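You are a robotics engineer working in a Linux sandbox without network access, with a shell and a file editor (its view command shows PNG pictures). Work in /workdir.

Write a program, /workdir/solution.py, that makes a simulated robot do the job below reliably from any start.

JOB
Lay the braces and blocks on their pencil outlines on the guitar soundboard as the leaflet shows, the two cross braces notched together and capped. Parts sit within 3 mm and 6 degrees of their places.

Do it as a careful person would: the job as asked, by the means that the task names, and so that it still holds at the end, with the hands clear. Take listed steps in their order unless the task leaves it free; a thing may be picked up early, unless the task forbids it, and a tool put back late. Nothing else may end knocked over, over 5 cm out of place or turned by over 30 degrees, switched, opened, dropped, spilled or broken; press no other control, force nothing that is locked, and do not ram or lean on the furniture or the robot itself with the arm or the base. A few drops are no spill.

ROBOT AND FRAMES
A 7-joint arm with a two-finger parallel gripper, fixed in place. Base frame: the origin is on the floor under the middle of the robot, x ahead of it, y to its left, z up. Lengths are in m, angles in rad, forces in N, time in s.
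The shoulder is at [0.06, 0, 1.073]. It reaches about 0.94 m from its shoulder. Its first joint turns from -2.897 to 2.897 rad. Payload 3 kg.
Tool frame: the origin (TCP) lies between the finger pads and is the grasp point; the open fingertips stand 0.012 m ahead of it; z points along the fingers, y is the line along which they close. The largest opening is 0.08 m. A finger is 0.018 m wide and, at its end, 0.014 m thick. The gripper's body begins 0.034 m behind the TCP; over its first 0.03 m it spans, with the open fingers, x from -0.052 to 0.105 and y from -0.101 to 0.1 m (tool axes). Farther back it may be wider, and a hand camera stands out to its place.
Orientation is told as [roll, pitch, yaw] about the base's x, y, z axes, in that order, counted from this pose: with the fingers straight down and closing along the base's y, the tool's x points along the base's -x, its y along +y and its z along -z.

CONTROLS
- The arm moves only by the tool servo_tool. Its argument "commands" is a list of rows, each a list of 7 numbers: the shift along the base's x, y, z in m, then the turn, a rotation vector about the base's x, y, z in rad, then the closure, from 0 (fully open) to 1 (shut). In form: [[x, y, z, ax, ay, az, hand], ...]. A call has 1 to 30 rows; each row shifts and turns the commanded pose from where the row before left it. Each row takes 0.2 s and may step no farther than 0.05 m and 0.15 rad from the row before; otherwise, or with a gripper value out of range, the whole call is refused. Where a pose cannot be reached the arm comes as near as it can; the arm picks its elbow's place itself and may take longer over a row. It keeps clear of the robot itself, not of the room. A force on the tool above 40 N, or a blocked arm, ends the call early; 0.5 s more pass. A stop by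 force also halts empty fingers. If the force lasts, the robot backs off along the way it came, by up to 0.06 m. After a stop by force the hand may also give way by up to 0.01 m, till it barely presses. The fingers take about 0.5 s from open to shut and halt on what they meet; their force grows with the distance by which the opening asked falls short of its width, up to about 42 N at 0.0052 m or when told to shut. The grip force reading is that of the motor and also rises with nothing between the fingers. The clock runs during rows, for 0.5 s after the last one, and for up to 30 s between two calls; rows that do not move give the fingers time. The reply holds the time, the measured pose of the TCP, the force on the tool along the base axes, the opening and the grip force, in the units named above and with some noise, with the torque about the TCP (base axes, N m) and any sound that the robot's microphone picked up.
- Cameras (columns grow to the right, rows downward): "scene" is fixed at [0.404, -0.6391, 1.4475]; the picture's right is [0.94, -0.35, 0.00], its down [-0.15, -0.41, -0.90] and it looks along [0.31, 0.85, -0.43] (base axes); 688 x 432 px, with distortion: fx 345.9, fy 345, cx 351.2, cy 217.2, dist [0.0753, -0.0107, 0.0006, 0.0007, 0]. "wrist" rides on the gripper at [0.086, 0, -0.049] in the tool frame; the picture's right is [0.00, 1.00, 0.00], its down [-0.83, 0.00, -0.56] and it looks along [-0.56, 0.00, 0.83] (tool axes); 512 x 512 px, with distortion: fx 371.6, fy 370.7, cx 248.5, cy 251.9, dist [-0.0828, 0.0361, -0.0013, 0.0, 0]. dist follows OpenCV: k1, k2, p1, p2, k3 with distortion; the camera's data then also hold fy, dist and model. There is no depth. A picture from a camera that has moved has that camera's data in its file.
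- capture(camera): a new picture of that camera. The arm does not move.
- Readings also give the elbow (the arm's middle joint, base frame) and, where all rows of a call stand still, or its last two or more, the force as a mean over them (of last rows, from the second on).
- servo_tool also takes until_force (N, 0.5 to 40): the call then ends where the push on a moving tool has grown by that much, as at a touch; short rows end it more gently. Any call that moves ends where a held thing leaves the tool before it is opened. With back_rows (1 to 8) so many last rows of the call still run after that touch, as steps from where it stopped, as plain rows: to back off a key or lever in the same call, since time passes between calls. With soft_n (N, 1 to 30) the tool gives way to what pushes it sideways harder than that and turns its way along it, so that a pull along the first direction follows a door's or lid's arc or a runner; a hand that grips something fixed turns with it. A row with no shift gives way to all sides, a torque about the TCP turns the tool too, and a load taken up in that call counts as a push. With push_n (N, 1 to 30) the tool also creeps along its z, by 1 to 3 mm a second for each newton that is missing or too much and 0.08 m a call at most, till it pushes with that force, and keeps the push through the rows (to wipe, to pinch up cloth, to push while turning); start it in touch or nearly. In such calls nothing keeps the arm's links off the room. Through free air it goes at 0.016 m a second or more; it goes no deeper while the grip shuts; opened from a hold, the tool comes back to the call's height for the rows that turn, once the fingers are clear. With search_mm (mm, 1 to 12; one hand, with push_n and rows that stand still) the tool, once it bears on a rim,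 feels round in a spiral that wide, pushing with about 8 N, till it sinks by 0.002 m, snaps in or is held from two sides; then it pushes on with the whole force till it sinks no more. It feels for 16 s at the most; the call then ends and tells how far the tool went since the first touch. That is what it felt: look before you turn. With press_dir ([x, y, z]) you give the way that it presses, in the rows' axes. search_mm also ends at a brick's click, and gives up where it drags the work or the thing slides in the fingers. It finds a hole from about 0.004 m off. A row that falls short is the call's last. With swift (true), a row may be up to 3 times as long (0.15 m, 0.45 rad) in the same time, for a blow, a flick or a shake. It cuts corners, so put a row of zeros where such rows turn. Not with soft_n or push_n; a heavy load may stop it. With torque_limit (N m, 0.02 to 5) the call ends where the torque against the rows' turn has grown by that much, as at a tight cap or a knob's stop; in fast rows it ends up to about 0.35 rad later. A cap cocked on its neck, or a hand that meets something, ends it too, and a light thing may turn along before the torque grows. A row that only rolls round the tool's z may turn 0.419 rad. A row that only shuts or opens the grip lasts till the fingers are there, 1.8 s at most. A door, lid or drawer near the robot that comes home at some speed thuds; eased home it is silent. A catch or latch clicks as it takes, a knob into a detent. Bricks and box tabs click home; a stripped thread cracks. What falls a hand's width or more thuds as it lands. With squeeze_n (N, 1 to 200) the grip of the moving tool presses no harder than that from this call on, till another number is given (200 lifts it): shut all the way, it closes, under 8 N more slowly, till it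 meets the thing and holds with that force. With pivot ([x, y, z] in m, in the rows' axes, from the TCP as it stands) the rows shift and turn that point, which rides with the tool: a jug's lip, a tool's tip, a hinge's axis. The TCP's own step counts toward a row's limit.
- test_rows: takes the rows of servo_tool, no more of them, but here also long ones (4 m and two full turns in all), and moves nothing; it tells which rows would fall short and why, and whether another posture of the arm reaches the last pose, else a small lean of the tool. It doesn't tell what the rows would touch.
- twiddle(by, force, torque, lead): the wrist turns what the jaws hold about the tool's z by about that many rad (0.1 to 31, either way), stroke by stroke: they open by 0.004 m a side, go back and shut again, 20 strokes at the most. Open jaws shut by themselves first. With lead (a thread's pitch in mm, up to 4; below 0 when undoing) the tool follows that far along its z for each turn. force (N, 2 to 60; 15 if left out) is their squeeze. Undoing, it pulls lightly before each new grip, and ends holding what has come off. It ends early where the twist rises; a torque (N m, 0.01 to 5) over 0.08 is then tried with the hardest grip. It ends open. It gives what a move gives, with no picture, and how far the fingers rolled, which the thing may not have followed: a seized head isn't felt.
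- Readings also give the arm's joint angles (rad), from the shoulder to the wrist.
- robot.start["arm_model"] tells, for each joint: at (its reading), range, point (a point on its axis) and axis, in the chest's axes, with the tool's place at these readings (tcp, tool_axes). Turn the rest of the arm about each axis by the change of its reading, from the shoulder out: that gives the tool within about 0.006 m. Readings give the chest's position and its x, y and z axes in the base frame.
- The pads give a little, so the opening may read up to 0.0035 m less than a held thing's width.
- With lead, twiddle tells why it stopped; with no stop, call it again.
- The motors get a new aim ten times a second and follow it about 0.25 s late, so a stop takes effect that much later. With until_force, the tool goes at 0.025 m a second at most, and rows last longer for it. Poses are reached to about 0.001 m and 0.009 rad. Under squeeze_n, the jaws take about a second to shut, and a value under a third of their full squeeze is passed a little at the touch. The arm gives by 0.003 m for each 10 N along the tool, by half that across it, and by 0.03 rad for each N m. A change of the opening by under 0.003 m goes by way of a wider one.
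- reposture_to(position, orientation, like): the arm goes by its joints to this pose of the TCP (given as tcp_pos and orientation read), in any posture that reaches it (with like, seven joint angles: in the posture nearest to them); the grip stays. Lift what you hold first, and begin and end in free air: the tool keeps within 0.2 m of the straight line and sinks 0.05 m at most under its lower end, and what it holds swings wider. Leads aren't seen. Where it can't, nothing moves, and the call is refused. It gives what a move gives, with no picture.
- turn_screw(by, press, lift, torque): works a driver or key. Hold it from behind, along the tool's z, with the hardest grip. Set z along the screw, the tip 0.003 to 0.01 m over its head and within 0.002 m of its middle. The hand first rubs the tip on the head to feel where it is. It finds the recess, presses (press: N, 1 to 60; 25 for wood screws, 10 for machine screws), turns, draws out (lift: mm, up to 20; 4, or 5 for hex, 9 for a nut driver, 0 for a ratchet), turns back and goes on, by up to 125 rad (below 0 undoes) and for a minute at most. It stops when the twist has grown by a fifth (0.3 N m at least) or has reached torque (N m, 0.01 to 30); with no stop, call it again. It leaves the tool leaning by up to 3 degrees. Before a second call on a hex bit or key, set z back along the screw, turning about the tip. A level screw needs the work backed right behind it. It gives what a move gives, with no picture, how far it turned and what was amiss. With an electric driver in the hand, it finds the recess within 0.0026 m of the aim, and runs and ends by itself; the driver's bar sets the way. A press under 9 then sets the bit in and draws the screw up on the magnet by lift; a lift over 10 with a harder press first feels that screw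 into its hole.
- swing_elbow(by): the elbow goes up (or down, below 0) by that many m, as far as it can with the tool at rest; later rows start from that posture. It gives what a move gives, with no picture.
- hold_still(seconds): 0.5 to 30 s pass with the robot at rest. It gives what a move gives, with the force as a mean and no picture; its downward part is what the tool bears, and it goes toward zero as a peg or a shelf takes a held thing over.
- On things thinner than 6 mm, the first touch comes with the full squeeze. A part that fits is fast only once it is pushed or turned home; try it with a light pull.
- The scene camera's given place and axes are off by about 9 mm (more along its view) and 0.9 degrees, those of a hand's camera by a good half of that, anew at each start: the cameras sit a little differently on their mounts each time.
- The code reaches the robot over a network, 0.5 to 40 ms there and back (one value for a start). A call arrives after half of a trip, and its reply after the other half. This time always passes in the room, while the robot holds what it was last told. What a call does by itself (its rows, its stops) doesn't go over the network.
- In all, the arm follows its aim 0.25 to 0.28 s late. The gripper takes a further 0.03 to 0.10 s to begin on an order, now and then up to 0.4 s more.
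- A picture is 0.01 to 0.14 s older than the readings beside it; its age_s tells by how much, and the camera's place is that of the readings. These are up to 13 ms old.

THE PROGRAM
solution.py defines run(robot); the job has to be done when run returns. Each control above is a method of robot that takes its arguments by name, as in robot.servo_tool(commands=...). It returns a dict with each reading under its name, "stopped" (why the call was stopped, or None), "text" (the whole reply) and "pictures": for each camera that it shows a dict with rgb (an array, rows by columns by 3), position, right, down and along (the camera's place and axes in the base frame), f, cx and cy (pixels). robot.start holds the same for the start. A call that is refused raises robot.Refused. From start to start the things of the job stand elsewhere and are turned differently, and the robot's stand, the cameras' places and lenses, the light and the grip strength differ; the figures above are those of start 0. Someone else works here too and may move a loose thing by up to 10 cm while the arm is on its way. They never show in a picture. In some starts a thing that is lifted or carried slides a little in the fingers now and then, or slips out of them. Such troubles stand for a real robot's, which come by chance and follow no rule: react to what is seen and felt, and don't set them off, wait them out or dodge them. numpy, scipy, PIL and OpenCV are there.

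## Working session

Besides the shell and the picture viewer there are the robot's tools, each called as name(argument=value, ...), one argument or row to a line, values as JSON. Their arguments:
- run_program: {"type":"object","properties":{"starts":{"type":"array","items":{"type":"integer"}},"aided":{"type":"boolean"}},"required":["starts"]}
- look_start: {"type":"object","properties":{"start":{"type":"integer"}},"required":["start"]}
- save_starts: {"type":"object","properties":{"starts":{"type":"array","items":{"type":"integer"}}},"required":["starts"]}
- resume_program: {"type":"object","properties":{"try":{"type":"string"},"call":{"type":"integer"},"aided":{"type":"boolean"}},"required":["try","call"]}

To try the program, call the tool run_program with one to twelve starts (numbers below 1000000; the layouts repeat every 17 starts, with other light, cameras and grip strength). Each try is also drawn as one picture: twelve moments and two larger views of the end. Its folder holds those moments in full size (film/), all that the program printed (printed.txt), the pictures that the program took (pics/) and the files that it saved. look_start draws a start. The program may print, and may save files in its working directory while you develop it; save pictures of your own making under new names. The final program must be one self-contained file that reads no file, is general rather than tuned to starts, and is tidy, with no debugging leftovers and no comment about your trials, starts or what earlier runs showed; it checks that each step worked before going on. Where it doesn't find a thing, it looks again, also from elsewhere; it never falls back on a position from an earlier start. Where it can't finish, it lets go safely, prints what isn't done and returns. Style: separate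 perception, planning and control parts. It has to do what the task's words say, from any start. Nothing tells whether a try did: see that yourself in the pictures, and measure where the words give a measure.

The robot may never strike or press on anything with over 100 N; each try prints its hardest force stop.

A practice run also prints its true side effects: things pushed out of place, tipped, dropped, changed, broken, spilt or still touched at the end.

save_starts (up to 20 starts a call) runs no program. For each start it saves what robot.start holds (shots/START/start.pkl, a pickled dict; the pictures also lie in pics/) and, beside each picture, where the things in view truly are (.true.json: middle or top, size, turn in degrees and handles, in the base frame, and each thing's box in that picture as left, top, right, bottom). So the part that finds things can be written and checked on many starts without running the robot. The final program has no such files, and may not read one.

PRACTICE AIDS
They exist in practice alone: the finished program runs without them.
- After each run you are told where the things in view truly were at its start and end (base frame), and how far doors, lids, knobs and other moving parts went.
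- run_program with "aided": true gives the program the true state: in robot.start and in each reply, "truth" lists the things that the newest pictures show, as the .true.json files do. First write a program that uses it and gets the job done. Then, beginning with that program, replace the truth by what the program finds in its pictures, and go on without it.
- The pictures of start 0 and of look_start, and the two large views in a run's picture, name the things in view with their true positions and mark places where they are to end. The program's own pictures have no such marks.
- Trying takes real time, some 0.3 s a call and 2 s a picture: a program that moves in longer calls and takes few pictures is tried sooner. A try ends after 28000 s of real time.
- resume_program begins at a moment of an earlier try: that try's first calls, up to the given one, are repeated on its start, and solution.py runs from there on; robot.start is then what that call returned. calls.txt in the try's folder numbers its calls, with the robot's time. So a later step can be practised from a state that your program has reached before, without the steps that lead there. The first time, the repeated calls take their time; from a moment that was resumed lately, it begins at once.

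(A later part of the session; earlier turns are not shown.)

run_program(
  starts=[2006,2007,2016,2017,2021,3400,3401,3410,3411,3415],
)

```text
start 2006: the program ran to its end; ended at 1579 s after 1185 calls; force stops 0; side effects: none; picture: runs/028_start2006/film.png
truly, at the start (base frame, m): rosewood bridge plate middle [0.371, 0.586, 0.762], turned -46.0 degrees; wide flat brace middle [0.329, 0.609, 0.762], turned 44.0 degrees; soundhole strip middle [0.233, 0.518, 0.763], turned 44.0 degrees; soundhole strip middle [0.183, 0.47, 0.763], turned 44.0 degrees; short soundhole block middle [0.21, 0.464, 0.756], turned 50.0 degrees; lower cross brace middle [0.128, 0.643, 0.756], turned 6.0 degrees; upper cross brace middle [0.244, 0.597, 0.759], turned 44.0 degrees; rosewood lap cap middle [0.274, 0.493, 0.762], turned 44.0 degrees; thick upper bar middle [0.866, -0.012, 0.756], turned 127.0 degrees; long tone bar middle [0.804, 0.104, 0.758], turned 45.0 degrees; long tone bar middle [0.88, 0.231, 0.755], turned -138.0 degrees; neck block middle [0.75, -0.105, 0.768], turned -172.0 degrees; tail block middle [0.602, -0.028, 0.768], turned 28.0 degrees; finger brace middle [0.782, 0.218, 0.757], turned 45.0 degrees; finger brace middle [0.725, 0.161, 0.757], turned 45.0 degrees; finger brace middle [0.669, 0.105, 0.757], turned 45.0 degrees
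truly, at the end (base frame, m): rosewood bridge plate middle [0.531, 0.297, 0.766], turned -45.0 degrees; wide flat brace middle [0.389, 0.438, 0.766], turned 45.0 degrees; soundhole strip middle [0.466, 0.436, 0.767], turned 135.0 degrees; soundhole strip middle [0.393, 0.361, 0.767], turned 135.0 degrees; short soundhole block middle [0.475, 0.352, 0.768], turned 45.0 degrees; lower cross brace middle [0.521, 0.336, 0.771], turned 3.0 degrees; upper cross brace middle [0.492, 0.307, 0.771], turned -93.0 degrees; rosewood lap cap middle [0.493, 0.335, 0.781], turned 3.0 degrees; thick upper bar middle [0.406, 0.422, 0.772], turned -135.0 degrees; long tone bar middle [0.582, 0.261, 0.77], turned 33.0 degrees; long tone bar middle [0.587, 0.218, 0.77], turned 30.0 degrees; neck block middle [0.37, 0.457, 0.792], turned 135.0 degrees; tail block middle [0.63, 0.196, 0.792], turned -45.0 degrees; finger brace middle [0.595, 0.37, 0.769], turned 93.0 degrees; finger brace middle [0.456, 0.232, 0.769], turned -3.0 degrees; finger brace middle [0.553, 0.369, 0.769], turned 93.0 degrees
Trying again: the fingers didn't shut on the finger brace.
Trying again: the finger brace isn't where it was seen.
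Trying again: the part slipped out of the fingers.
Trying again: the part slipped out of the fingers.
All parts lie on their outlines.

start 2007: the program ran to its end; ended at 1512 s after 1178 calls; force stops 0; side effects: none; picture: runs/028_start2007/film.png
truly, at the start (base frame, m): rosewood bridge plate middle [0.572, 0.207, 0.762], turned -90.0 degrees; wide flat brace middle [0.557, 0.253, 0.762], turned 0.0 degrees; soundhole strip middle [0.425, 0.253, 0.763], turned 0.0 degrees; soundhole strip middle [0.355, 0.253, 0.763], turned 0.0 degrees; short soundhole block middle [0.301, -0.049, 0.744], turned -129.0 degrees; lower cross brace middle [0.508, 0.403, 0.748], turned -179.0 degrees; upper cross brace middle [0.605, 0.35, 0.759], turned -11.0 degrees; rosewood lap cap middle [0.437, 0.207, 0.762], turned 0.0 degrees; thick upper bar middle [0.542, -0.487, 0.76], turned 0.0 degrees; long tone bar middle [0.542, -0.445, 0.758], turned 0.0 degrees; long tone bar middle [0.309, -0.209, 0.746], turned 90.0 degrees; neck block middle [0.35, -0.458, 0.78], turned 89.0 degrees; tail block middle [0.703, -0.386, 0.768], turned -65.0 degrees; finger brace middle [0.607, -0.349, 0.757], turned 0.0 degrees; finger brace middle [0.527, -0.349, 0.757], turned 0.0 degrees; finger brace middle [0.447, -0.349, 0.757], turned 0.0 degrees
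truly, at the end (base frame, m): rosewood bridge plate middle [0.485, -0.116, 0.766], turned -90.0 degrees; lower cross brace middle [0.506, -0.081, 0.771], turned -42.0 degrees; upper cross brace middle [0.464, -0.081, 0.771], turned -138.0 degrees; long tone bar middle [0.468, -0.21, 0.77], turned -15.0 degrees; long tone bar middle [0.495, -0.178, 0.77], turned 168.0 degrees; tail block middle [0.485, -0.257, 0.792], turned -90.0 degrees; finger brace middle [0.583, -0.109, 0.769], turned 48.0 degrees; guitar soundboard middle [0.485, -0.07, 0.753], turned -90.0 degrees; tone bar board middle [0.487, -0.415, 0.746], turned -90.0 degrees; blue mini plug middle [0.735, -0.408, 0.745], turned 90.0 degrees; blue mini plug middle [0.735, -0.444, 0.745], turned 90.0 degrees; bracing leaflet middle [0.815, -0.039, 0.873], turned -88.0 degrees; blue mini plug middle [0.724, -0.472, 0.745], turned 90.0 degrees; blue mini plug middle [0.724, -0.508, 0.745], turned 90.0 degrees; yellow scrap tray middle [0.615, -0.582, 0.753], turned -90.0 degrees; blue harness lead middle [0.81, -0.426, 0.742]
All parts lie on their outlines.

start 2016: the program ran to its end; ended at 1240 s after 942 calls; force stops 0; side effects: none; picture: runs/028_start2016/film.png
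truly, at the start (base frame, m): rosewood bridge plate middle [0.61, 0.362, 0.762], turned -90.0 degrees; wide flat brace middle [0.595, 0.408, 0.762], turned 0.0 degrees; soundhole strip middle [0.463, 0.407, 0.763], turned 0.0 degrees; soundhole strip middle [0.393, 0.406, 0.763], turned 0.0 degrees; lower cross brace middle [0.524, 0.501, 0.759], turned 0.0 degrees; upper cross brace middle [0.477, 0.574, 0.747], turned 16.0 degrees; rosewood lap cap middle [0.475, 0.361, 0.762], turned 0.0 degrees; thick upper bar middle [0.723, -0.234, 0.748], turned 95.0 degrees; long tone bar middle [0.529, -0.271, 0.758], turned -7.0 degrees; long tone bar middle [0.554, -0.229, 0.758], turned 0.0 degrees; neck block middle [0.352, -0.356, 0.775], turned 89.0 degrees; tail block middle [0.463, -0.383, 0.768], turned 84.0 degrees; finger brace middle [0.657, -0.199, 0.757], turned 0.0 degrees; finger brace middle [0.577, -0.199, 0.757], turned 0.0 degrees; finger brace middle [0.497, -0.199, 0.757], turned 0.0 degrees; finger brace middle [0.417, -0.199, 0.757], turned 0.0 degrees
truly, at the end (base frame, m): rosewood bridge plate middle [0.535, 0.034, 0.766], turned -90.0 degrees; wide flat brace middle [0.536, 0.234, 0.766], turned 0.0 degrees; soundhole strip middle [0.587, 0.177, 0.767], turned 90.0 degrees; soundhole strip middle [0.483, 0.178, 0.767], turned 90.0 degrees; short soundhole block middle [0.535, 0.114, 0.768], turned 180.0 degrees; lower cross brace middle [0.556, 0.07, 0.771], turned -42.0 degrees; upper cross brace middle [0.515, 0.07, 0.771], turned -138.0 degrees; rosewood lap cap middle [0.536, 0.088, 0.781], turned -42.0 degrees; thick upper bar middle [0.535, 0.211, 0.772], turned 0.0 degrees; long tone bar middle [0.518, -0.061, 0.77], turned -15.0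 degrees; long tone bar middle [0.545, -0.028, 0.77], turned -13.0 degrees; neck block middle [0.536, 0.262, 0.792], turned 90.0 degrees; tail block middle [0.534, -0.108, 0.792], turned 90.0 degrees; finger brace middle [0.633, 0.041, 0.769], turned 48.0 degrees; finger brace middle [0.602, 0.069, 0.769], turned 48.0 degrees; finger brace middle [0.468, 0.069, 0.769], turned 132.0 degrees
All parts lie on their outlines.

start 2017: the program ran to its end; ended at 1243 s after 969 calls; force stops 1, the hardest at 40 N; side effects: none; picture: runs/028_start2017/film.png
truly, at the start (base frame, m): rosewood bridge plate middle [0.277, 0.643, 0.762], turned -48.0 degrees; wide flat brace middle [0.235, 0.667, 0.762], turned 42.0 degrees; soundhole strip middle [0.137, 0.578, 0.763], turned 42.0 degrees; soundhole strip middle [0.086, 0.531, 0.763], turned 42.0 degrees; short soundhole block middle [0.044, 0.596, 0.756], turned 27.0 degrees; lower cross brace middle [0.142, 0.764, 0.758], turned -163.0 degrees; upper cross brace middle [0.15, 0.657, 0.759], turned 42.0 degrees; rosewood lap cap middle [0.177, 0.552, 0.762], turned 42.0 degrees; thick upper bar middle [0.794, 0.048, 0.755], turned 144.0 degrees; long tone bar middle [0.733, 0.175, 0.758], turned 45.0 degrees; long tone bar middle [0.704, 0.204, 0.758], turned 45.0 degrees; neck block middle [0.716, -0.017, 0.768], turned 114.0 degrees; tail block middle [0.685, 0.338, 0.768], turned 135.0 degrees; finger brace middle [0.711, 0.288, 0.757], turned 45.0 degrees; finger brace middle [0.655, 0.232, 0.757], turned 45.0 degrees; finger brace middle [0.598, 0.175, 0.757], turned 45.0 degrees
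truly, at the end (base frame, m): rosewood bridge plate middle [0.461, 0.367, 0.766], turned -45.0 degrees; wide flat brace middle [0.319, 0.508, 0.766], turned 45.0 degrees; soundhole strip middle [0.395, 0.506, 0.767], turned 135.0 degrees; soundhole strip middle [0.321, 0.432, 0.767], turned 135.0 degrees; short soundhole block middle [0.405, 0.422, 0.768], turned 45.0 degrees; lower cross brace middle [0.45, 0.406, 0.771], turned 2.0 degrees; upper cross brace middle [0.421, 0.377, 0.771], turned -93.0 degrees; rosewood lap cap middle [0.423, 0.405, 0.781], turned 3.0 degrees; thick upper bar middle [0.335, 0.492, 0.772], turned -135.0 degrees; long tone bar middle [0.515, 0.289, 0.77], turned 30.0 degrees; long tone bar middle [0.511, 0.332, 0.77], turned 33.0 degrees; neck block middle [0.299, 0.528, 0.792], turned 135.0 degrees; tail block middle [0.56, 0.267, 0.792], turned 135.0 degrees; finger brace middle [0.525, 0.441, 0.769], turned 93.0 degrees; finger brace middle [0.483, 0.439, 0.769], turned 93.0 degrees; finger brace middle [0.388, 0.344, 0.769], turned -3.0 degrees
All parts lie on their outlines.

start 2021: the program ran to its end; ended at 1382 s after 1061 calls; force stops 0; side effects: none; picture: runs/028_start2021/film.png
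truly, at the start (base frame, m): rosewood bridge plate middle [0.348, 0.632, 0.762], turned -45.0 degrees; wide flat brace middle [0.305, 0.654, 0.762], turned 45.0 degrees; soundhole strip middle [0.212, 0.56, 0.763], turned 45.0 degrees; soundhole strip middle [0.162, 0.511, 0.763], turned 45.0 degrees; short soundhole block middle [0.114, 0.456, 0.744], turned 58.0 degrees; lower cross brace middle [0.092, 0.682, 0.757], turned -48.0 degrees; upper cross brace middle [0.315, 0.739, 0.759], turned -140.0 degrees; rosewood lap cap middle [0.253, 0.536, 0.762], turned 45.0 degrees; thick upper bar middle [0.798, 0.11, 0.76], turned 45.0 degrees; long tone bar middle [0.769, 0.139, 0.758], turned 45.0 degrees; long tone bar middle [0.771, 0.208, 0.758], turned 31.0 degrees; neck block middle [0.783, -0.009, 0.754], turned -10.0 degrees; tail block middle [0.664, 0.037, 0.78], turned 133.0 degrees; finger brace middle [0.747, 0.253, 0.757], turned 45.0 degrees; finger brace middle [0.69, 0.197, 0.757], turned 45.0 degrees; finger brace middle [0.634, 0.14, 0.757], turned 45.0 degrees
truly, at the end (base frame, m): 
Trying again: the short soundhole block has been moved.
Trying again: the short soundhole block isn't where it was seen.
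All parts lie on their outlines.

start 3400: the program ran to its end; ended at 1463 s after 1100 calls; force stops 0; side effects: none; picture: runs/028_start3400/film.png
truly, at the start (base frame, m): rosewood bridge plate middle [0.371, 0.586, 0.762], turned -46.0 degrees; wide flat brace middle [0.329, 0.609, 0.762], turned 44.0 degrees; soundhole strip middle [0.233, 0.518, 0.763], turned 44.0 degrees; soundhole strip middle [0.183, 0.47, 0.763], turned 44.0 degrees; short soundhole block middle [0.21, 0.464, 0.756], turned 50.0 degrees; lower cross brace middle [0.128, 0.643, 0.756], turned 6.0 degrees; upper cross brace middle [0.244, 0.597, 0.759], turned 44.0 degrees; rosewood lap cap middle [0.274, 0.493, 0.762], turned 44.0 degrees; thick upper bar middle [0.866, -0.012, 0.756], turned 127.0 degrees; long tone bar middle [0.804, 0.104, 0.758], turned 45.0 degrees; long tone bar middle [0.88, 0.231, 0.755], turned -138.0 degrees; neck block middle [0.75, -0.105, 0.768], turned -172.0 degrees; tail block middle [0.602, -0.028, 0.768], turned 28.0 degrees; finger brace middle [0.782, 0.218, 0.757], turned 45.0 degrees; finger brace middle [0.725, 0.161, 0.757], turned 45.0 degrees; finger brace middle [0.669, 0.105, 0.757], turned 45.0 degrees
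truly, at the end (base frame, m): rosewood bridge plate middle [0.531, 0.297, 0.766], turned -45.0 degrees; wide flat brace middle [0.389, 0.438, 0.766], turned 45.0 degrees; soundhole strip middle [0.467, 0.435, 0.767], turned 135.0 degrees; soundhole strip middle [0.393, 0.362, 0.767], turned 135.0 degrees; short soundhole block middle [0.474, 0.353, 0.768], turned 45.0 degrees; lower cross brace middle [0.52, 0.336, 0.771], turned 3.0 degrees; upper cross brace middle [0.491, 0.307, 0.771], turned -93.0 degrees; rosewood lap cap middle [0.493, 0.334, 0.781], turned 3.0 degrees; thick upper bar middle [0.406, 0.422, 0.772], turned -135.0 degrees; long tone bar middle [0.582, 0.261, 0.77], turned 33.0 degrees; long tone bar middle [0.586, 0.217, 0.77], turned 30.0 degrees; neck block middle [0.37, 0.457, 0.792], turned 135.0 degrees; tail block middle [0.631, 0.196, 0.792], turned -45.0 degrees; finger brace middle [0.595, 0.37, 0.769], turned 93.0 degrees; finger brace middle [0.457, 0.232, 0.769], turned -3.0 degrees; finger brace middle [0.553, 0.369, 0.769], turned 93.0 degrees
Trying again: the fingers met something over the lap cap.
Trying again: the lap cap isn't where it was seen.
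Trying again: the part slipped out of the fingers.
Trying again: the fingers didn't shut on the finger brace.
Trying again: the finger brace isn't where it was seen.
All parts lie on their outlines.

start 3401: the program ran to its end; ended at 1401 s after 1059 calls; force stops 0; side effects: none; picture: runs/028_start3401/film.png
truly, at the start (base frame, m): rosewood bridge plate middle [0.572, 0.207, 0.762], turned -90.0 degrees; wide flat brace middle [0.557, 0.253, 0.762], turned 0.0 degrees; soundhole strip middle [0.425, 0.253, 0.763], turned 0.0 degrees; soundhole strip middle [0.355, 0.253, 0.763], turned 0.0 degrees; short soundhole block middle [0.301, -0.049, 0.744], turned -129.0 degrees; lower cross brace middle [0.508, 0.404, 0.748], turned -179.0 degrees; upper cross brace middle [0.604, 0.35, 0.759], turned -11.0 degrees; rosewood lap cap middle [0.437, 0.207, 0.762], turned 0.0 degrees; thick upper bar middle [0.542, -0.487, 0.76], turned 0.0 degrees; long tone bar middle [0.542, -0.445, 0.758], turned 0.0 degrees; long tone bar middle [0.309, -0.209, 0.746], turned 90.0 degrees; neck block middle [0.35, -0.458, 0.78], turned 89.0 degrees; tail block middle [0.704, -0.386, 0.768], turned -65.0 degrees; finger brace middle [0.607, -0.349, 0.757], turned 0.0 degrees; finger brace middle [0.527, -0.349, 0.757], turned 0.0 degrees; finger brace middle [0.447, -0.349, 0.757], turned 0.0 degrees
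truly, at the end (base frame, m): rosewood bridge plate middle [0.485, -0.116, 0.766], turned -90.0 degrees; wide flat brace middle [0.485, 0.084, 0.766], turned 0.0 degrees; soundhole strip middle [0.537, 0.027, 0.767], turned 90.0 degrees; soundhole strip middle [0.433, 0.028, 0.767], turned 90.0 degrees; short soundhole block middle [0.485, -0.036, 0.768], turned 180.0 degrees; lower cross brace middle [0.506, -0.081, 0.771], turned -42.0 degrees; upper cross brace middle [0.464, -0.081, 0.771], turned -138.0 degrees; rosewood lap cap middle [0.485, -0.063, 0.781], turned -42.0 degrees; thick upper bar middle [0.485, 0.061, 0.772], turned 0.0 degrees; long tone bar middle [0.496, -0.177, 0.77], turned -12.0 degrees; long tone bar middle [0.467, -0.21, 0.77], turned 165.0 degrees; neck block middle [0.486, 0.112, 0.792], turned 90.0 degrees; tail block middle [0.485, -0.257, 0.792], turned -90.0 degrees; finger brace middle [0.584, -0.108, 0.769], turned 48.0 degrees; finger brace middle [0.552, -0.081, 0.769], turned 48.0 degrees; finger brace middle [0.419, -0.081, 0.769], turned -48.0 degrees
Trying again: the short soundhole block isn't where it was seen.
All parts lie on their outlines.

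start 3410: the program ran to its end; ended at 1292 s after 993 calls; force stops 0; side effects: none; picture: runs/028_start3410/film.png
truly, at the start (base frame, m): rosewood bridge plate middle [0.61, 0.362, 0.762], turned -90.0 degrees; wide flat brace middle [0.595, 0.408, 0.762], turned 0.0 degrees; soundhole strip middle [0.463, 0.407, 0.763], turned 0.0 degrees; soundhole strip middle [0.393, 0.407, 0.763], turned 0.0 degrees; short soundhole block middle [0.355, 0.136, 0.744], turned -117.0 degrees; lower cross brace middle [0.524, 0.502, 0.759], turned 0.0 degrees; upper cross brace middle [0.476, 0.575, 0.747], turned 16.0 degrees; rosewood lap cap middle [0.475, 0.361, 0.762], turned 0.0 degrees; thick upper bar middle [0.723, -0.234, 0.748], turned 95.0 degrees; long tone bar middle [0.529, -0.271, 0.758], turned -7.0 degrees; long tone bar middle [0.554, -0.229, 0.758], turned 0.0 degrees; neck block middle [0.352, -0.355, 0.775], turned 89.0 degrees; tail block middle [0.463, -0.383, 0.768], turned 84.0 degrees; finger brace middle [0.657, -0.199, 0.757], turned 0.0 degrees; finger brace middle [0.577, -0.199, 0.757], turned 0.0 degrees; finger brace middle [0.497, -0.199, 0.757], turned 0.0 degrees
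truly, at the end (base frame, m): rosewood bridge plate middle [0.535, 0.034, 0.766], turned -90.0 degrees; wide flat brace middle [0.535, 0.234, 0.766], turned 0.0 degrees; soundhole strip middle [0.587, 0.178, 0.767], turned 90.0 degrees; soundhole strip middle [0.483, 0.179, 0.767], turned 90.0 degrees; short soundhole block middle [0.536, 0.114, 0.768], turned 180.0 degrees; lower cross brace middle [0.556, 0.069, 0.771], turned -42.0 degrees; upper cross brace middle [0.514, 0.069, 0.771], turned -138.0 degrees; rosewood lap cap middle [0.535, 0.088, 0.781], turned -42.0 degrees; thick upper bar middle [0.535, 0.212, 0.772], turned 0.0 degrees; long tone bar middle [0.518, -0.06, 0.77], turned -15.0 degrees; long tone bar middle [0.546, -0.027, 0.77], turned -13.0 degrees; neck block middle [0.535, 0.263, 0.792], turned 90.0 degrees; tail block middle [0.535, -0.107, 0.792], turned 90.0 degrees; finger brace middle [0.436, 0.042, 0.769], turned -48.0 degrees; finger brace middle [0.633, 0.041, 0.769], turned 48.0 degrees; finger brace middle [0.602, 0.07, 0.769], turned 48.0 degrees
Trying again: the finger brace has been moved.
Trying again: the finger brace isn't where it was seen.
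All parts lie on their outlines.

start 3411: the program ran to its end; ended at 1349 s after 1018 calls; force stops 0; side effects: none; picture: runs/028_start3411/film.png
truly, at the start (base frame, m): rosewood bridge plate middle [0.277, 0.643, 0.762], turned -48.0 degrees; wide flat brace middle [0.235, 0.667, 0.762], turned 42.0 degrees; soundhole strip middle [0.137, 0.578, 0.763], turned 42.0 degrees; soundhole strip middle [0.086, 0.531, 0.763], turned 42.0 degrees; short soundhole block middle [0.044, 0.596, 0.756], turned 27.0 degrees; lower cross brace middle [0.142, 0.764, 0.758], turned -163.0 degrees; upper cross brace middle [0.15, 0.657, 0.759], turned 42.0 degrees; rosewood lap cap middle [0.177, 0.552, 0.762], turned 42.0 degrees; thick upper bar middle [0.794, 0.048, 0.755], turned 144.0 degrees; long tone bar middle [0.733, 0.175, 0.758], turned 45.0 degrees; long tone bar middle [0.704, 0.204, 0.758], turned 45.0 degrees; neck block middle [0.716, -0.017, 0.768], turned 114.0 degrees; tail block middle [0.685, 0.338, 0.768], turned 135.0 degrees; finger brace middle [0.711, 0.288, 0.757], turned 45.0 degrees; finger brace middle [0.655, 0.232, 0.757], turned 45.0 degrees; finger brace middle [0.598, 0.175, 0.757], turned 45.0 degrees
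truly, at the end (base frame, m): rosewood bridge plate middle [0.461, 0.367, 0.766], turned -46.0 degrees; wide flat brace middle [0.319, 0.509, 0.766], turned 45.0 degrees; soundhole strip middle [0.396, 0.506, 0.767], turned 135.0 degrees; soundhole strip middle [0.322, 0.433, 0.767], turned 135.0 degrees; short soundhole block middle [0.403, 0.424, 0.768], turned 45.0 degrees; lower cross brace middle [0.451, 0.406, 0.771], turned 2.0 degrees; upper cross brace middle [0.421, 0.377, 0.771], turned -93.0 degrees; rosewood lap cap middle [0.421, 0.405, 0.781], turned 3.0 degrees; thick upper bar middle [0.335, 0.492, 0.772], turned -135.0 degrees; long tone bar middle [0.514, 0.288, 0.77], turned 30.0 degrees; long tone bar middle [0.511, 0.331, 0.77], turned 33.0 degrees; neck block middle [0.3, 0.528, 0.792], turned 135.0 degrees; tail block middle [0.56, 0.267, 0.792], turned 135.0 degrees; finger brace middle [0.524, 0.441, 0.769], turned 93.0 degrees; finger brace middle [0.483, 0.44, 0.769], turned 93.0 degrees; finger brace middle [0.386, 0.303, 0.769], turned -3.0 degrees
Trying again: the fingers didn't shut on the finger brace.
Trying again: the finger brace isn't where it was seen.
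All parts lie on their outlines.

start 3415: the program ran to its end; ended at 1481 s after 1132 calls; force stops 0; side effects: none; picture: runs/028_start3415/film.png
truly, at the start (base frame, m): rosewood bridge plate middle [0.348, 0.632, 0.762], turned -45.0 degrees; wide flat brace middle [0.305, 0.654, 0.762], turned 45.0 degrees; soundhole strip middle [0.212, 0.56, 0.763], turned 45.0 degrees; soundhole strip middle [0.162, 0.511, 0.763], turned 45.0 degrees; short soundhole block middle [0.114, 0.456, 0.744], turned 58.0 degrees; lower cross brace middle [0.092, 0.682, 0.757], turned -48.0 degrees; upper cross brace middle [0.315, 0.739, 0.759], turned -140.0 degrees; rosewood lap cap middle [0.253, 0.536, 0.762], turned 45.0 degrees; thick upper bar middle [0.798, 0.11, 0.76], turned 45.0 degrees; long tone bar middle [0.769, 0.139, 0.758], turned 45.0 degrees; long tone bar middle [0.771, 0.208, 0.758], turned 31.0 degrees; neck block middle [0.783, -0.009, 0.754], turned -10.0 degrees; tail block middle [0.664, 0.037, 0.78], turned 133.0 degrees; finger brace middle [0.747, 0.253, 0.757], turned 45.0 degrees; finger brace middle [0.69, 0.197, 0.757], turned 45.0 degrees; finger brace middle [0.634, 0.14, 0.757], turned 45.0 degrees
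truly, at the end (base frame, m): 
Trying again: the fingers didn't shut on the finger brace.
Trying again: the finger brace isn't where it was seen.
Trying again: the part slipped out of the fingers.
All parts lie on their outlines.
```

```bash
cd /workdir && cat > /tmp/end028.txt <<'E'
2006: P 531 297 -45;W 389 438 45;S 466 436 135;S 393 361 135;B 475 352 45;L 521 336 3;U 492 307 -93;C 493 335 3;K 406 422 -135;T 582 261 33;T 587 218 30;N 370 457 135;E 630 196 -45;F 595 370 93;F 456 232 -3;F 553 369 93
2007: P 485 -116 -90;L 506 -81 -42;U 464 -81 -138;T 468 -210 -15;T 495 -178 168;E 485 -257 -90;F 583 -109 48
2016: P 535 34 -90;W 536 234 0;S 587 177 90;S 483 178 90;B 535 114 180;L 556 70 -42;U 515 70 -138;C 536 88 -42;K 535 211 0;T 518 -61 -15;T 545 -28 -13;N 536 262 90;E 534 -108 90;F 633 41 48;F 602 69 48;F 468 69 132
2017: P 461 367 -45;W 319 508 45;S 395 506 135;S 321 432 135;B 405 422 45;L 450 406 2;U 421 377 -93;C 423 405 3;K 335 492 -135;T 515 289 30;T 511 332 33;N 299 528 135;E 560 267 135;F 525 441 93;F 483 439 93;F 388 344 -3
3400: P 531 297 -45;W 389 438 45;S 467 435 135;S 393 362 135;B 474 353 45;L 520 336 3;U 491 307 -93;C 493 334 3;K 406 422 -135;T 582 261 33;T 586 217 30;N 370 457 135;E 631 196 -45;F 595 370 93;F 457 232 -3;F 553 369 93
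3401: P 485 -116 -90;W 485 84 0;S 537 27 90;S 433 28 90;B 485 -36 180;L 506 -81 -42;U 464 -81 -138;C 485 -63 -42;K 485 61 0;T 496 -177 -12;T 467 -210 165;N 486 112 90;E 485 -257 -90;F 584 -108 48;F 552 -81 48;F 419 -81 -48
3410: P 535 34 -90;W 535 234 0;S 587 178 90;S 483 179 90;B 536 114 180;L 556 69 -42;U 514 69 -138;C 535 88 -42;K 535 212 0;T 518 -60 -15;T 546 -27 -13;N 535 263 90;E 535 -107 90;F 436 42 -48;F 633 41 48;F 602 70 48
3411: P 461 367 -46;W 319 509 45;S 396 506 135;S 322 433 135;B 403 424 45;L 451 406 2;U 421 377 -93;C 421 405 3;K 335 492 -135;T 514 288 30;T 511 331 33;N 300 528 135;E 560 267 135;F 524 441 93;F 483 440 93;F 386 303 -3
E
sed -i 's/^TRUE={/TRUE={1:(0.485,-0.07,-90),/' dev/endcheck.py && python3 dev/endcheck.py /tmp/end028.txt
head -5 runs/028_start2017/calls.txt | cut -c1-250; echo; cut -c1-400 runs/028_start2017/calls.txt | grep -niE "stop|force|block" | grep -viE "until_force" | head; ls runs/028_start2017/film; ls runs/028_start2017/pics | wc -l; cat dev/mont.py
```

```text
17 places
2006 layout 0 16 listed; worst 1.4 mm 0.3 deg fitted board [  0.499   0.329 -45.009]
2007 layout 1 7 listed; worst 1.5 mm 0.3 deg true board
2016 layout 10 16 listed; worst 1.5 mm 0.7 deg true board
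2017 layout 11 16 listed; worst 1.3 mm 1.0 deg fitted board [  0.428   0.399 -44.957]
3400 layout 0 16 listed; worst 0.9 mm 0.4 deg fitted board [  0.498   0.329 -45.059]
3401 layout 1 16 listed; worst 1.1 mm 0.3 deg true board
3410 layout 10 16 listed; worst 1.1 mm 0.7 deg true board
3411 layout 11 16 listed; worst 1.3 mm 0.8 deg fitted board [  0.428   0.4   -45.163]
1 1.1 s servo_tool
2 3.2 s servo_tool
3 4.5 s servo_tool
4 5.2 s servo_tool
5 5.2 s capture

00_0s.png
01_47s.png
02_80s.png
03_140s.png
04_195s.png
05_301s.png
06_414s.png
07_607s.png
08_711s.png
09_875s.png
10_1025s.png
11_1243s.png
318
import sys,pickle,cv2,numpy as np
def mont(ims,cols,out):
    h=max(i.shape[0] for i in ims);w=max(i.shape[1] for i in ims)
    ims=[np.pad(i,((0,h-i.shape[0]),(0,w-i.shape[1]),(0,0))) for i in ims]
    while len(ims)%cols: ims.append(ims[0]*0)
    cv2.imwrite(out,np.vstack([np.hstack(ims[i:i+cols]) for i in range(0,len(ims),cols)]))
if __name__=='__main__':
    out,cols,sc=sys.argv[1],int(sys.argv[2]),float(sys.argv[3]);ims=[]
    for f in sys.argv[4:]:
        if f.endswith('.pkl'): im=pickle.load(open(f,'rb'))['pictures']['wrist']['rgb'][::-1,::-1,::-1]
        else: im=cv2.imread(f)
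        ims.append(cv2.resize(im,None,fx=sc,fy=sc,interpolation=cv2.INTER_CUBIC if sc>1 else cv2.INTER_AREA))
    mont(ims,cols,out)
```

```bash
cd /workdir && python3 - <<'E'
import cv2,numpy as np
S=[2006,2007,2016,2017,2021,3400,3401,3410,3411,3415]
ims=[]
for s in S:
    im=cv2.imread(f'runs/028_start{s}/film.png')[600:1000,760:1160].copy()
    cv2.putText(im,str(s),(5,20),0,.7,(0,255,255),2); ims.append(im)
ims+= [np.zeros_like(ims[0])]*2
cv2.imwrite('v/end028.png',np.vstack([np.hstack(ims[i:i+4]) for i in (0,4,8)]))
E
```

```text
(no output)
```

View /workdir/v/end028.png

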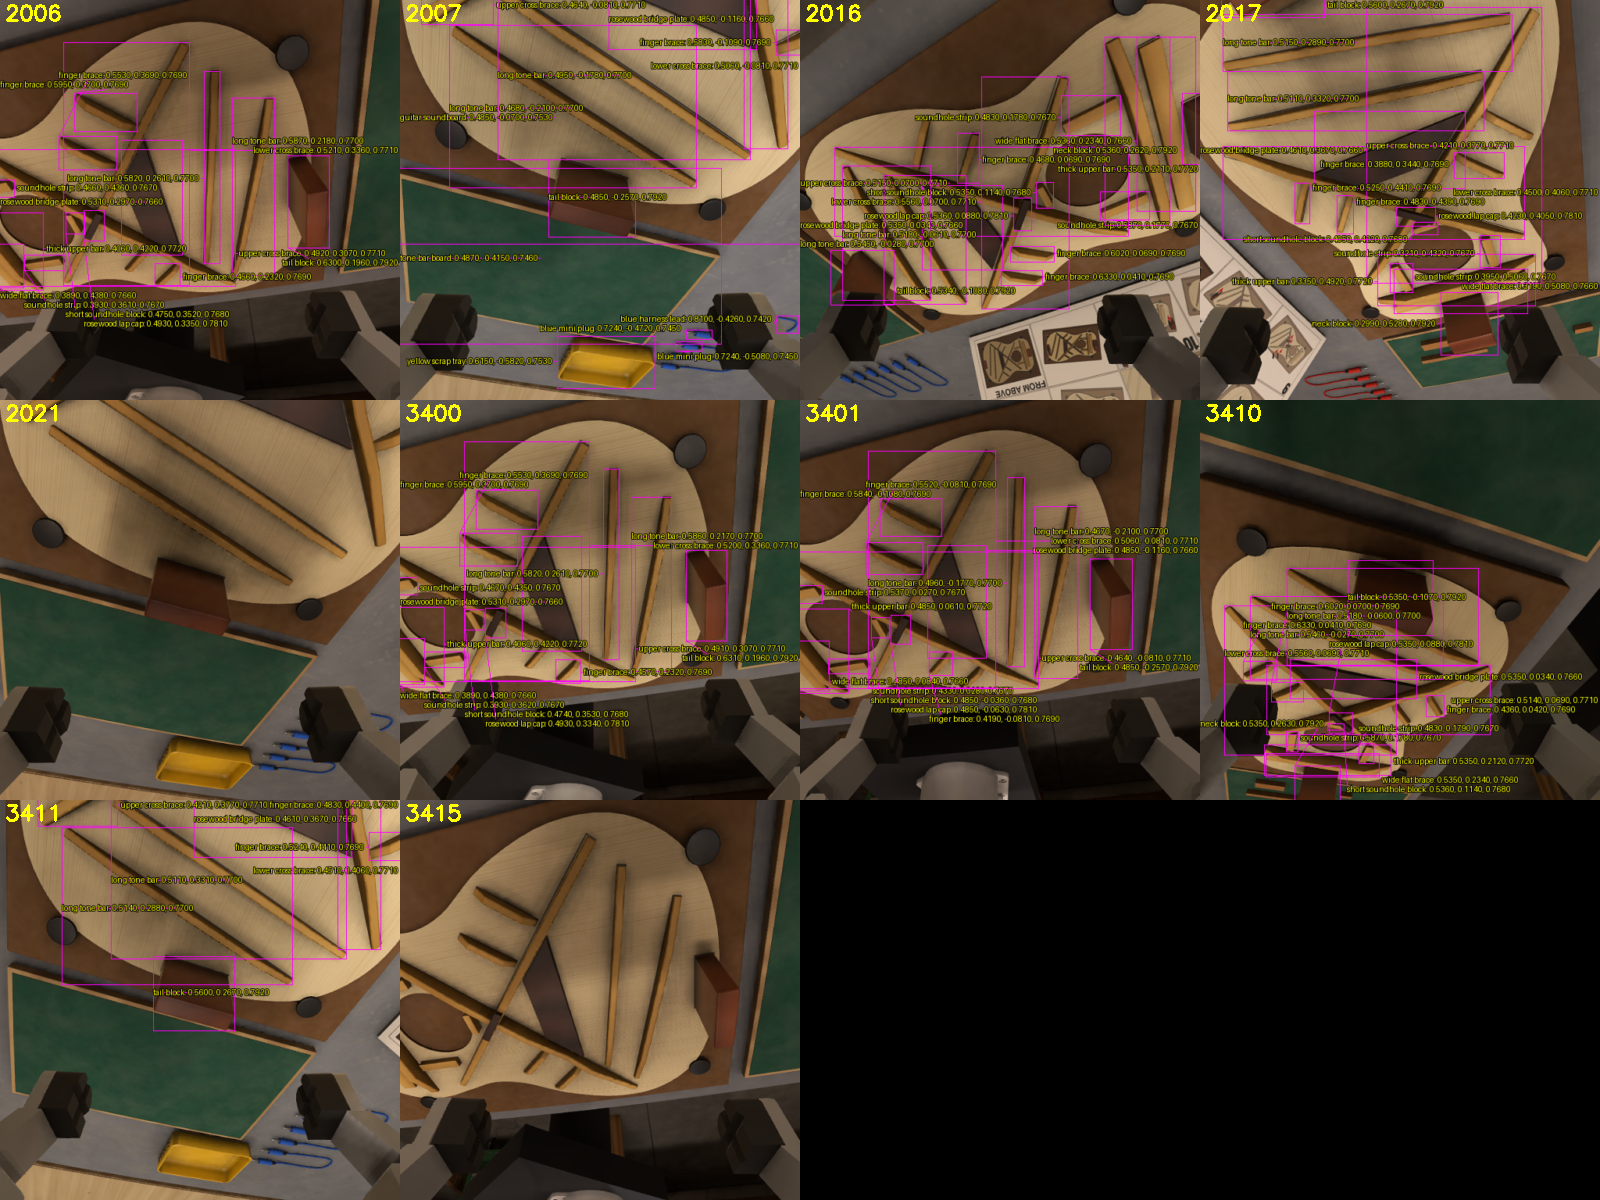

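```bash
cd /workdir && ls runs/028_start2021/pics | tail -8; python3 - <<'E'
import cv2,numpy as np,glob
rows=[]
for s in (2007,2021,3415):
    fs=sorted(glob.glob(f'runs/028_start{s}/pics/*wrist.png'),key=lambda f:int(f.split('/')[-1].split('_')[0]))
    r=[]
    for f in [fs[i] for i in (-9,-6,-4)]:
        im=cv2.resize(cv2.imread(f),(400,400),interpolation=cv2.INTER_AREA); cv2.putText(im,f'{s} '+f.split('/')[-1][:4],(5,20),0,.6,(0,255,255),2); r.append(im)
    r.append(cv2.imread(f'runs/028_start{s}/film.png')[600:1000,100:560])
    rows.append(np.hstack(r))
cv2.imwrite('v/end028b.png',np.vstack(rows))
E
awk '{$1="";$2="";$3="";print}' runs/028_start2017/calls.txt | sort | uniq -c; grep -n "stopped\|until_force\|push_n" solution.py
```

```text
953_wrist.json
953_wrist.png
957_wrist.json
957_wrist.png
967_wrist.json
967_wrist.png
972_wrist.json
972_wrist.png
    157    capture
    807    servo_tool
      5    swing_elbow
1687:        """One call along a path that begins at the aim; tells why it was stopped, if it was."""
1693:        stopped, (gap, spin) = self.reading["stopped"], self.error(path[-1])
1695:        if stopped or np.linalg.norm(gap) > 4 * MM or np.linalg.norm(spin) > 0.03:
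1700:        if self.held_width and ("left the tool" in (stopped or "") or self.opening < 0.4 * self.held_width):
1703:        return stopped
1706:        """Go through the poses on straight lines; tells why it was stopped, if it was."""
1712:            stopped = self.send(path[:31], **options)
1714:            if stopped or not poses:
1715:                return stopped
1721:            stopped = self.follow(poses, step)
1722:            if stopped:
1723:                raise Trouble(f"the arm was stopped: {stopped}")
1779:        return self.follow([goal], step, until_force=force) is not None
2135:            arm.follow([shift(*(drag.end - drag.start)[:3, 3]) @ arm.aim], 0.002, push_n=4)
```

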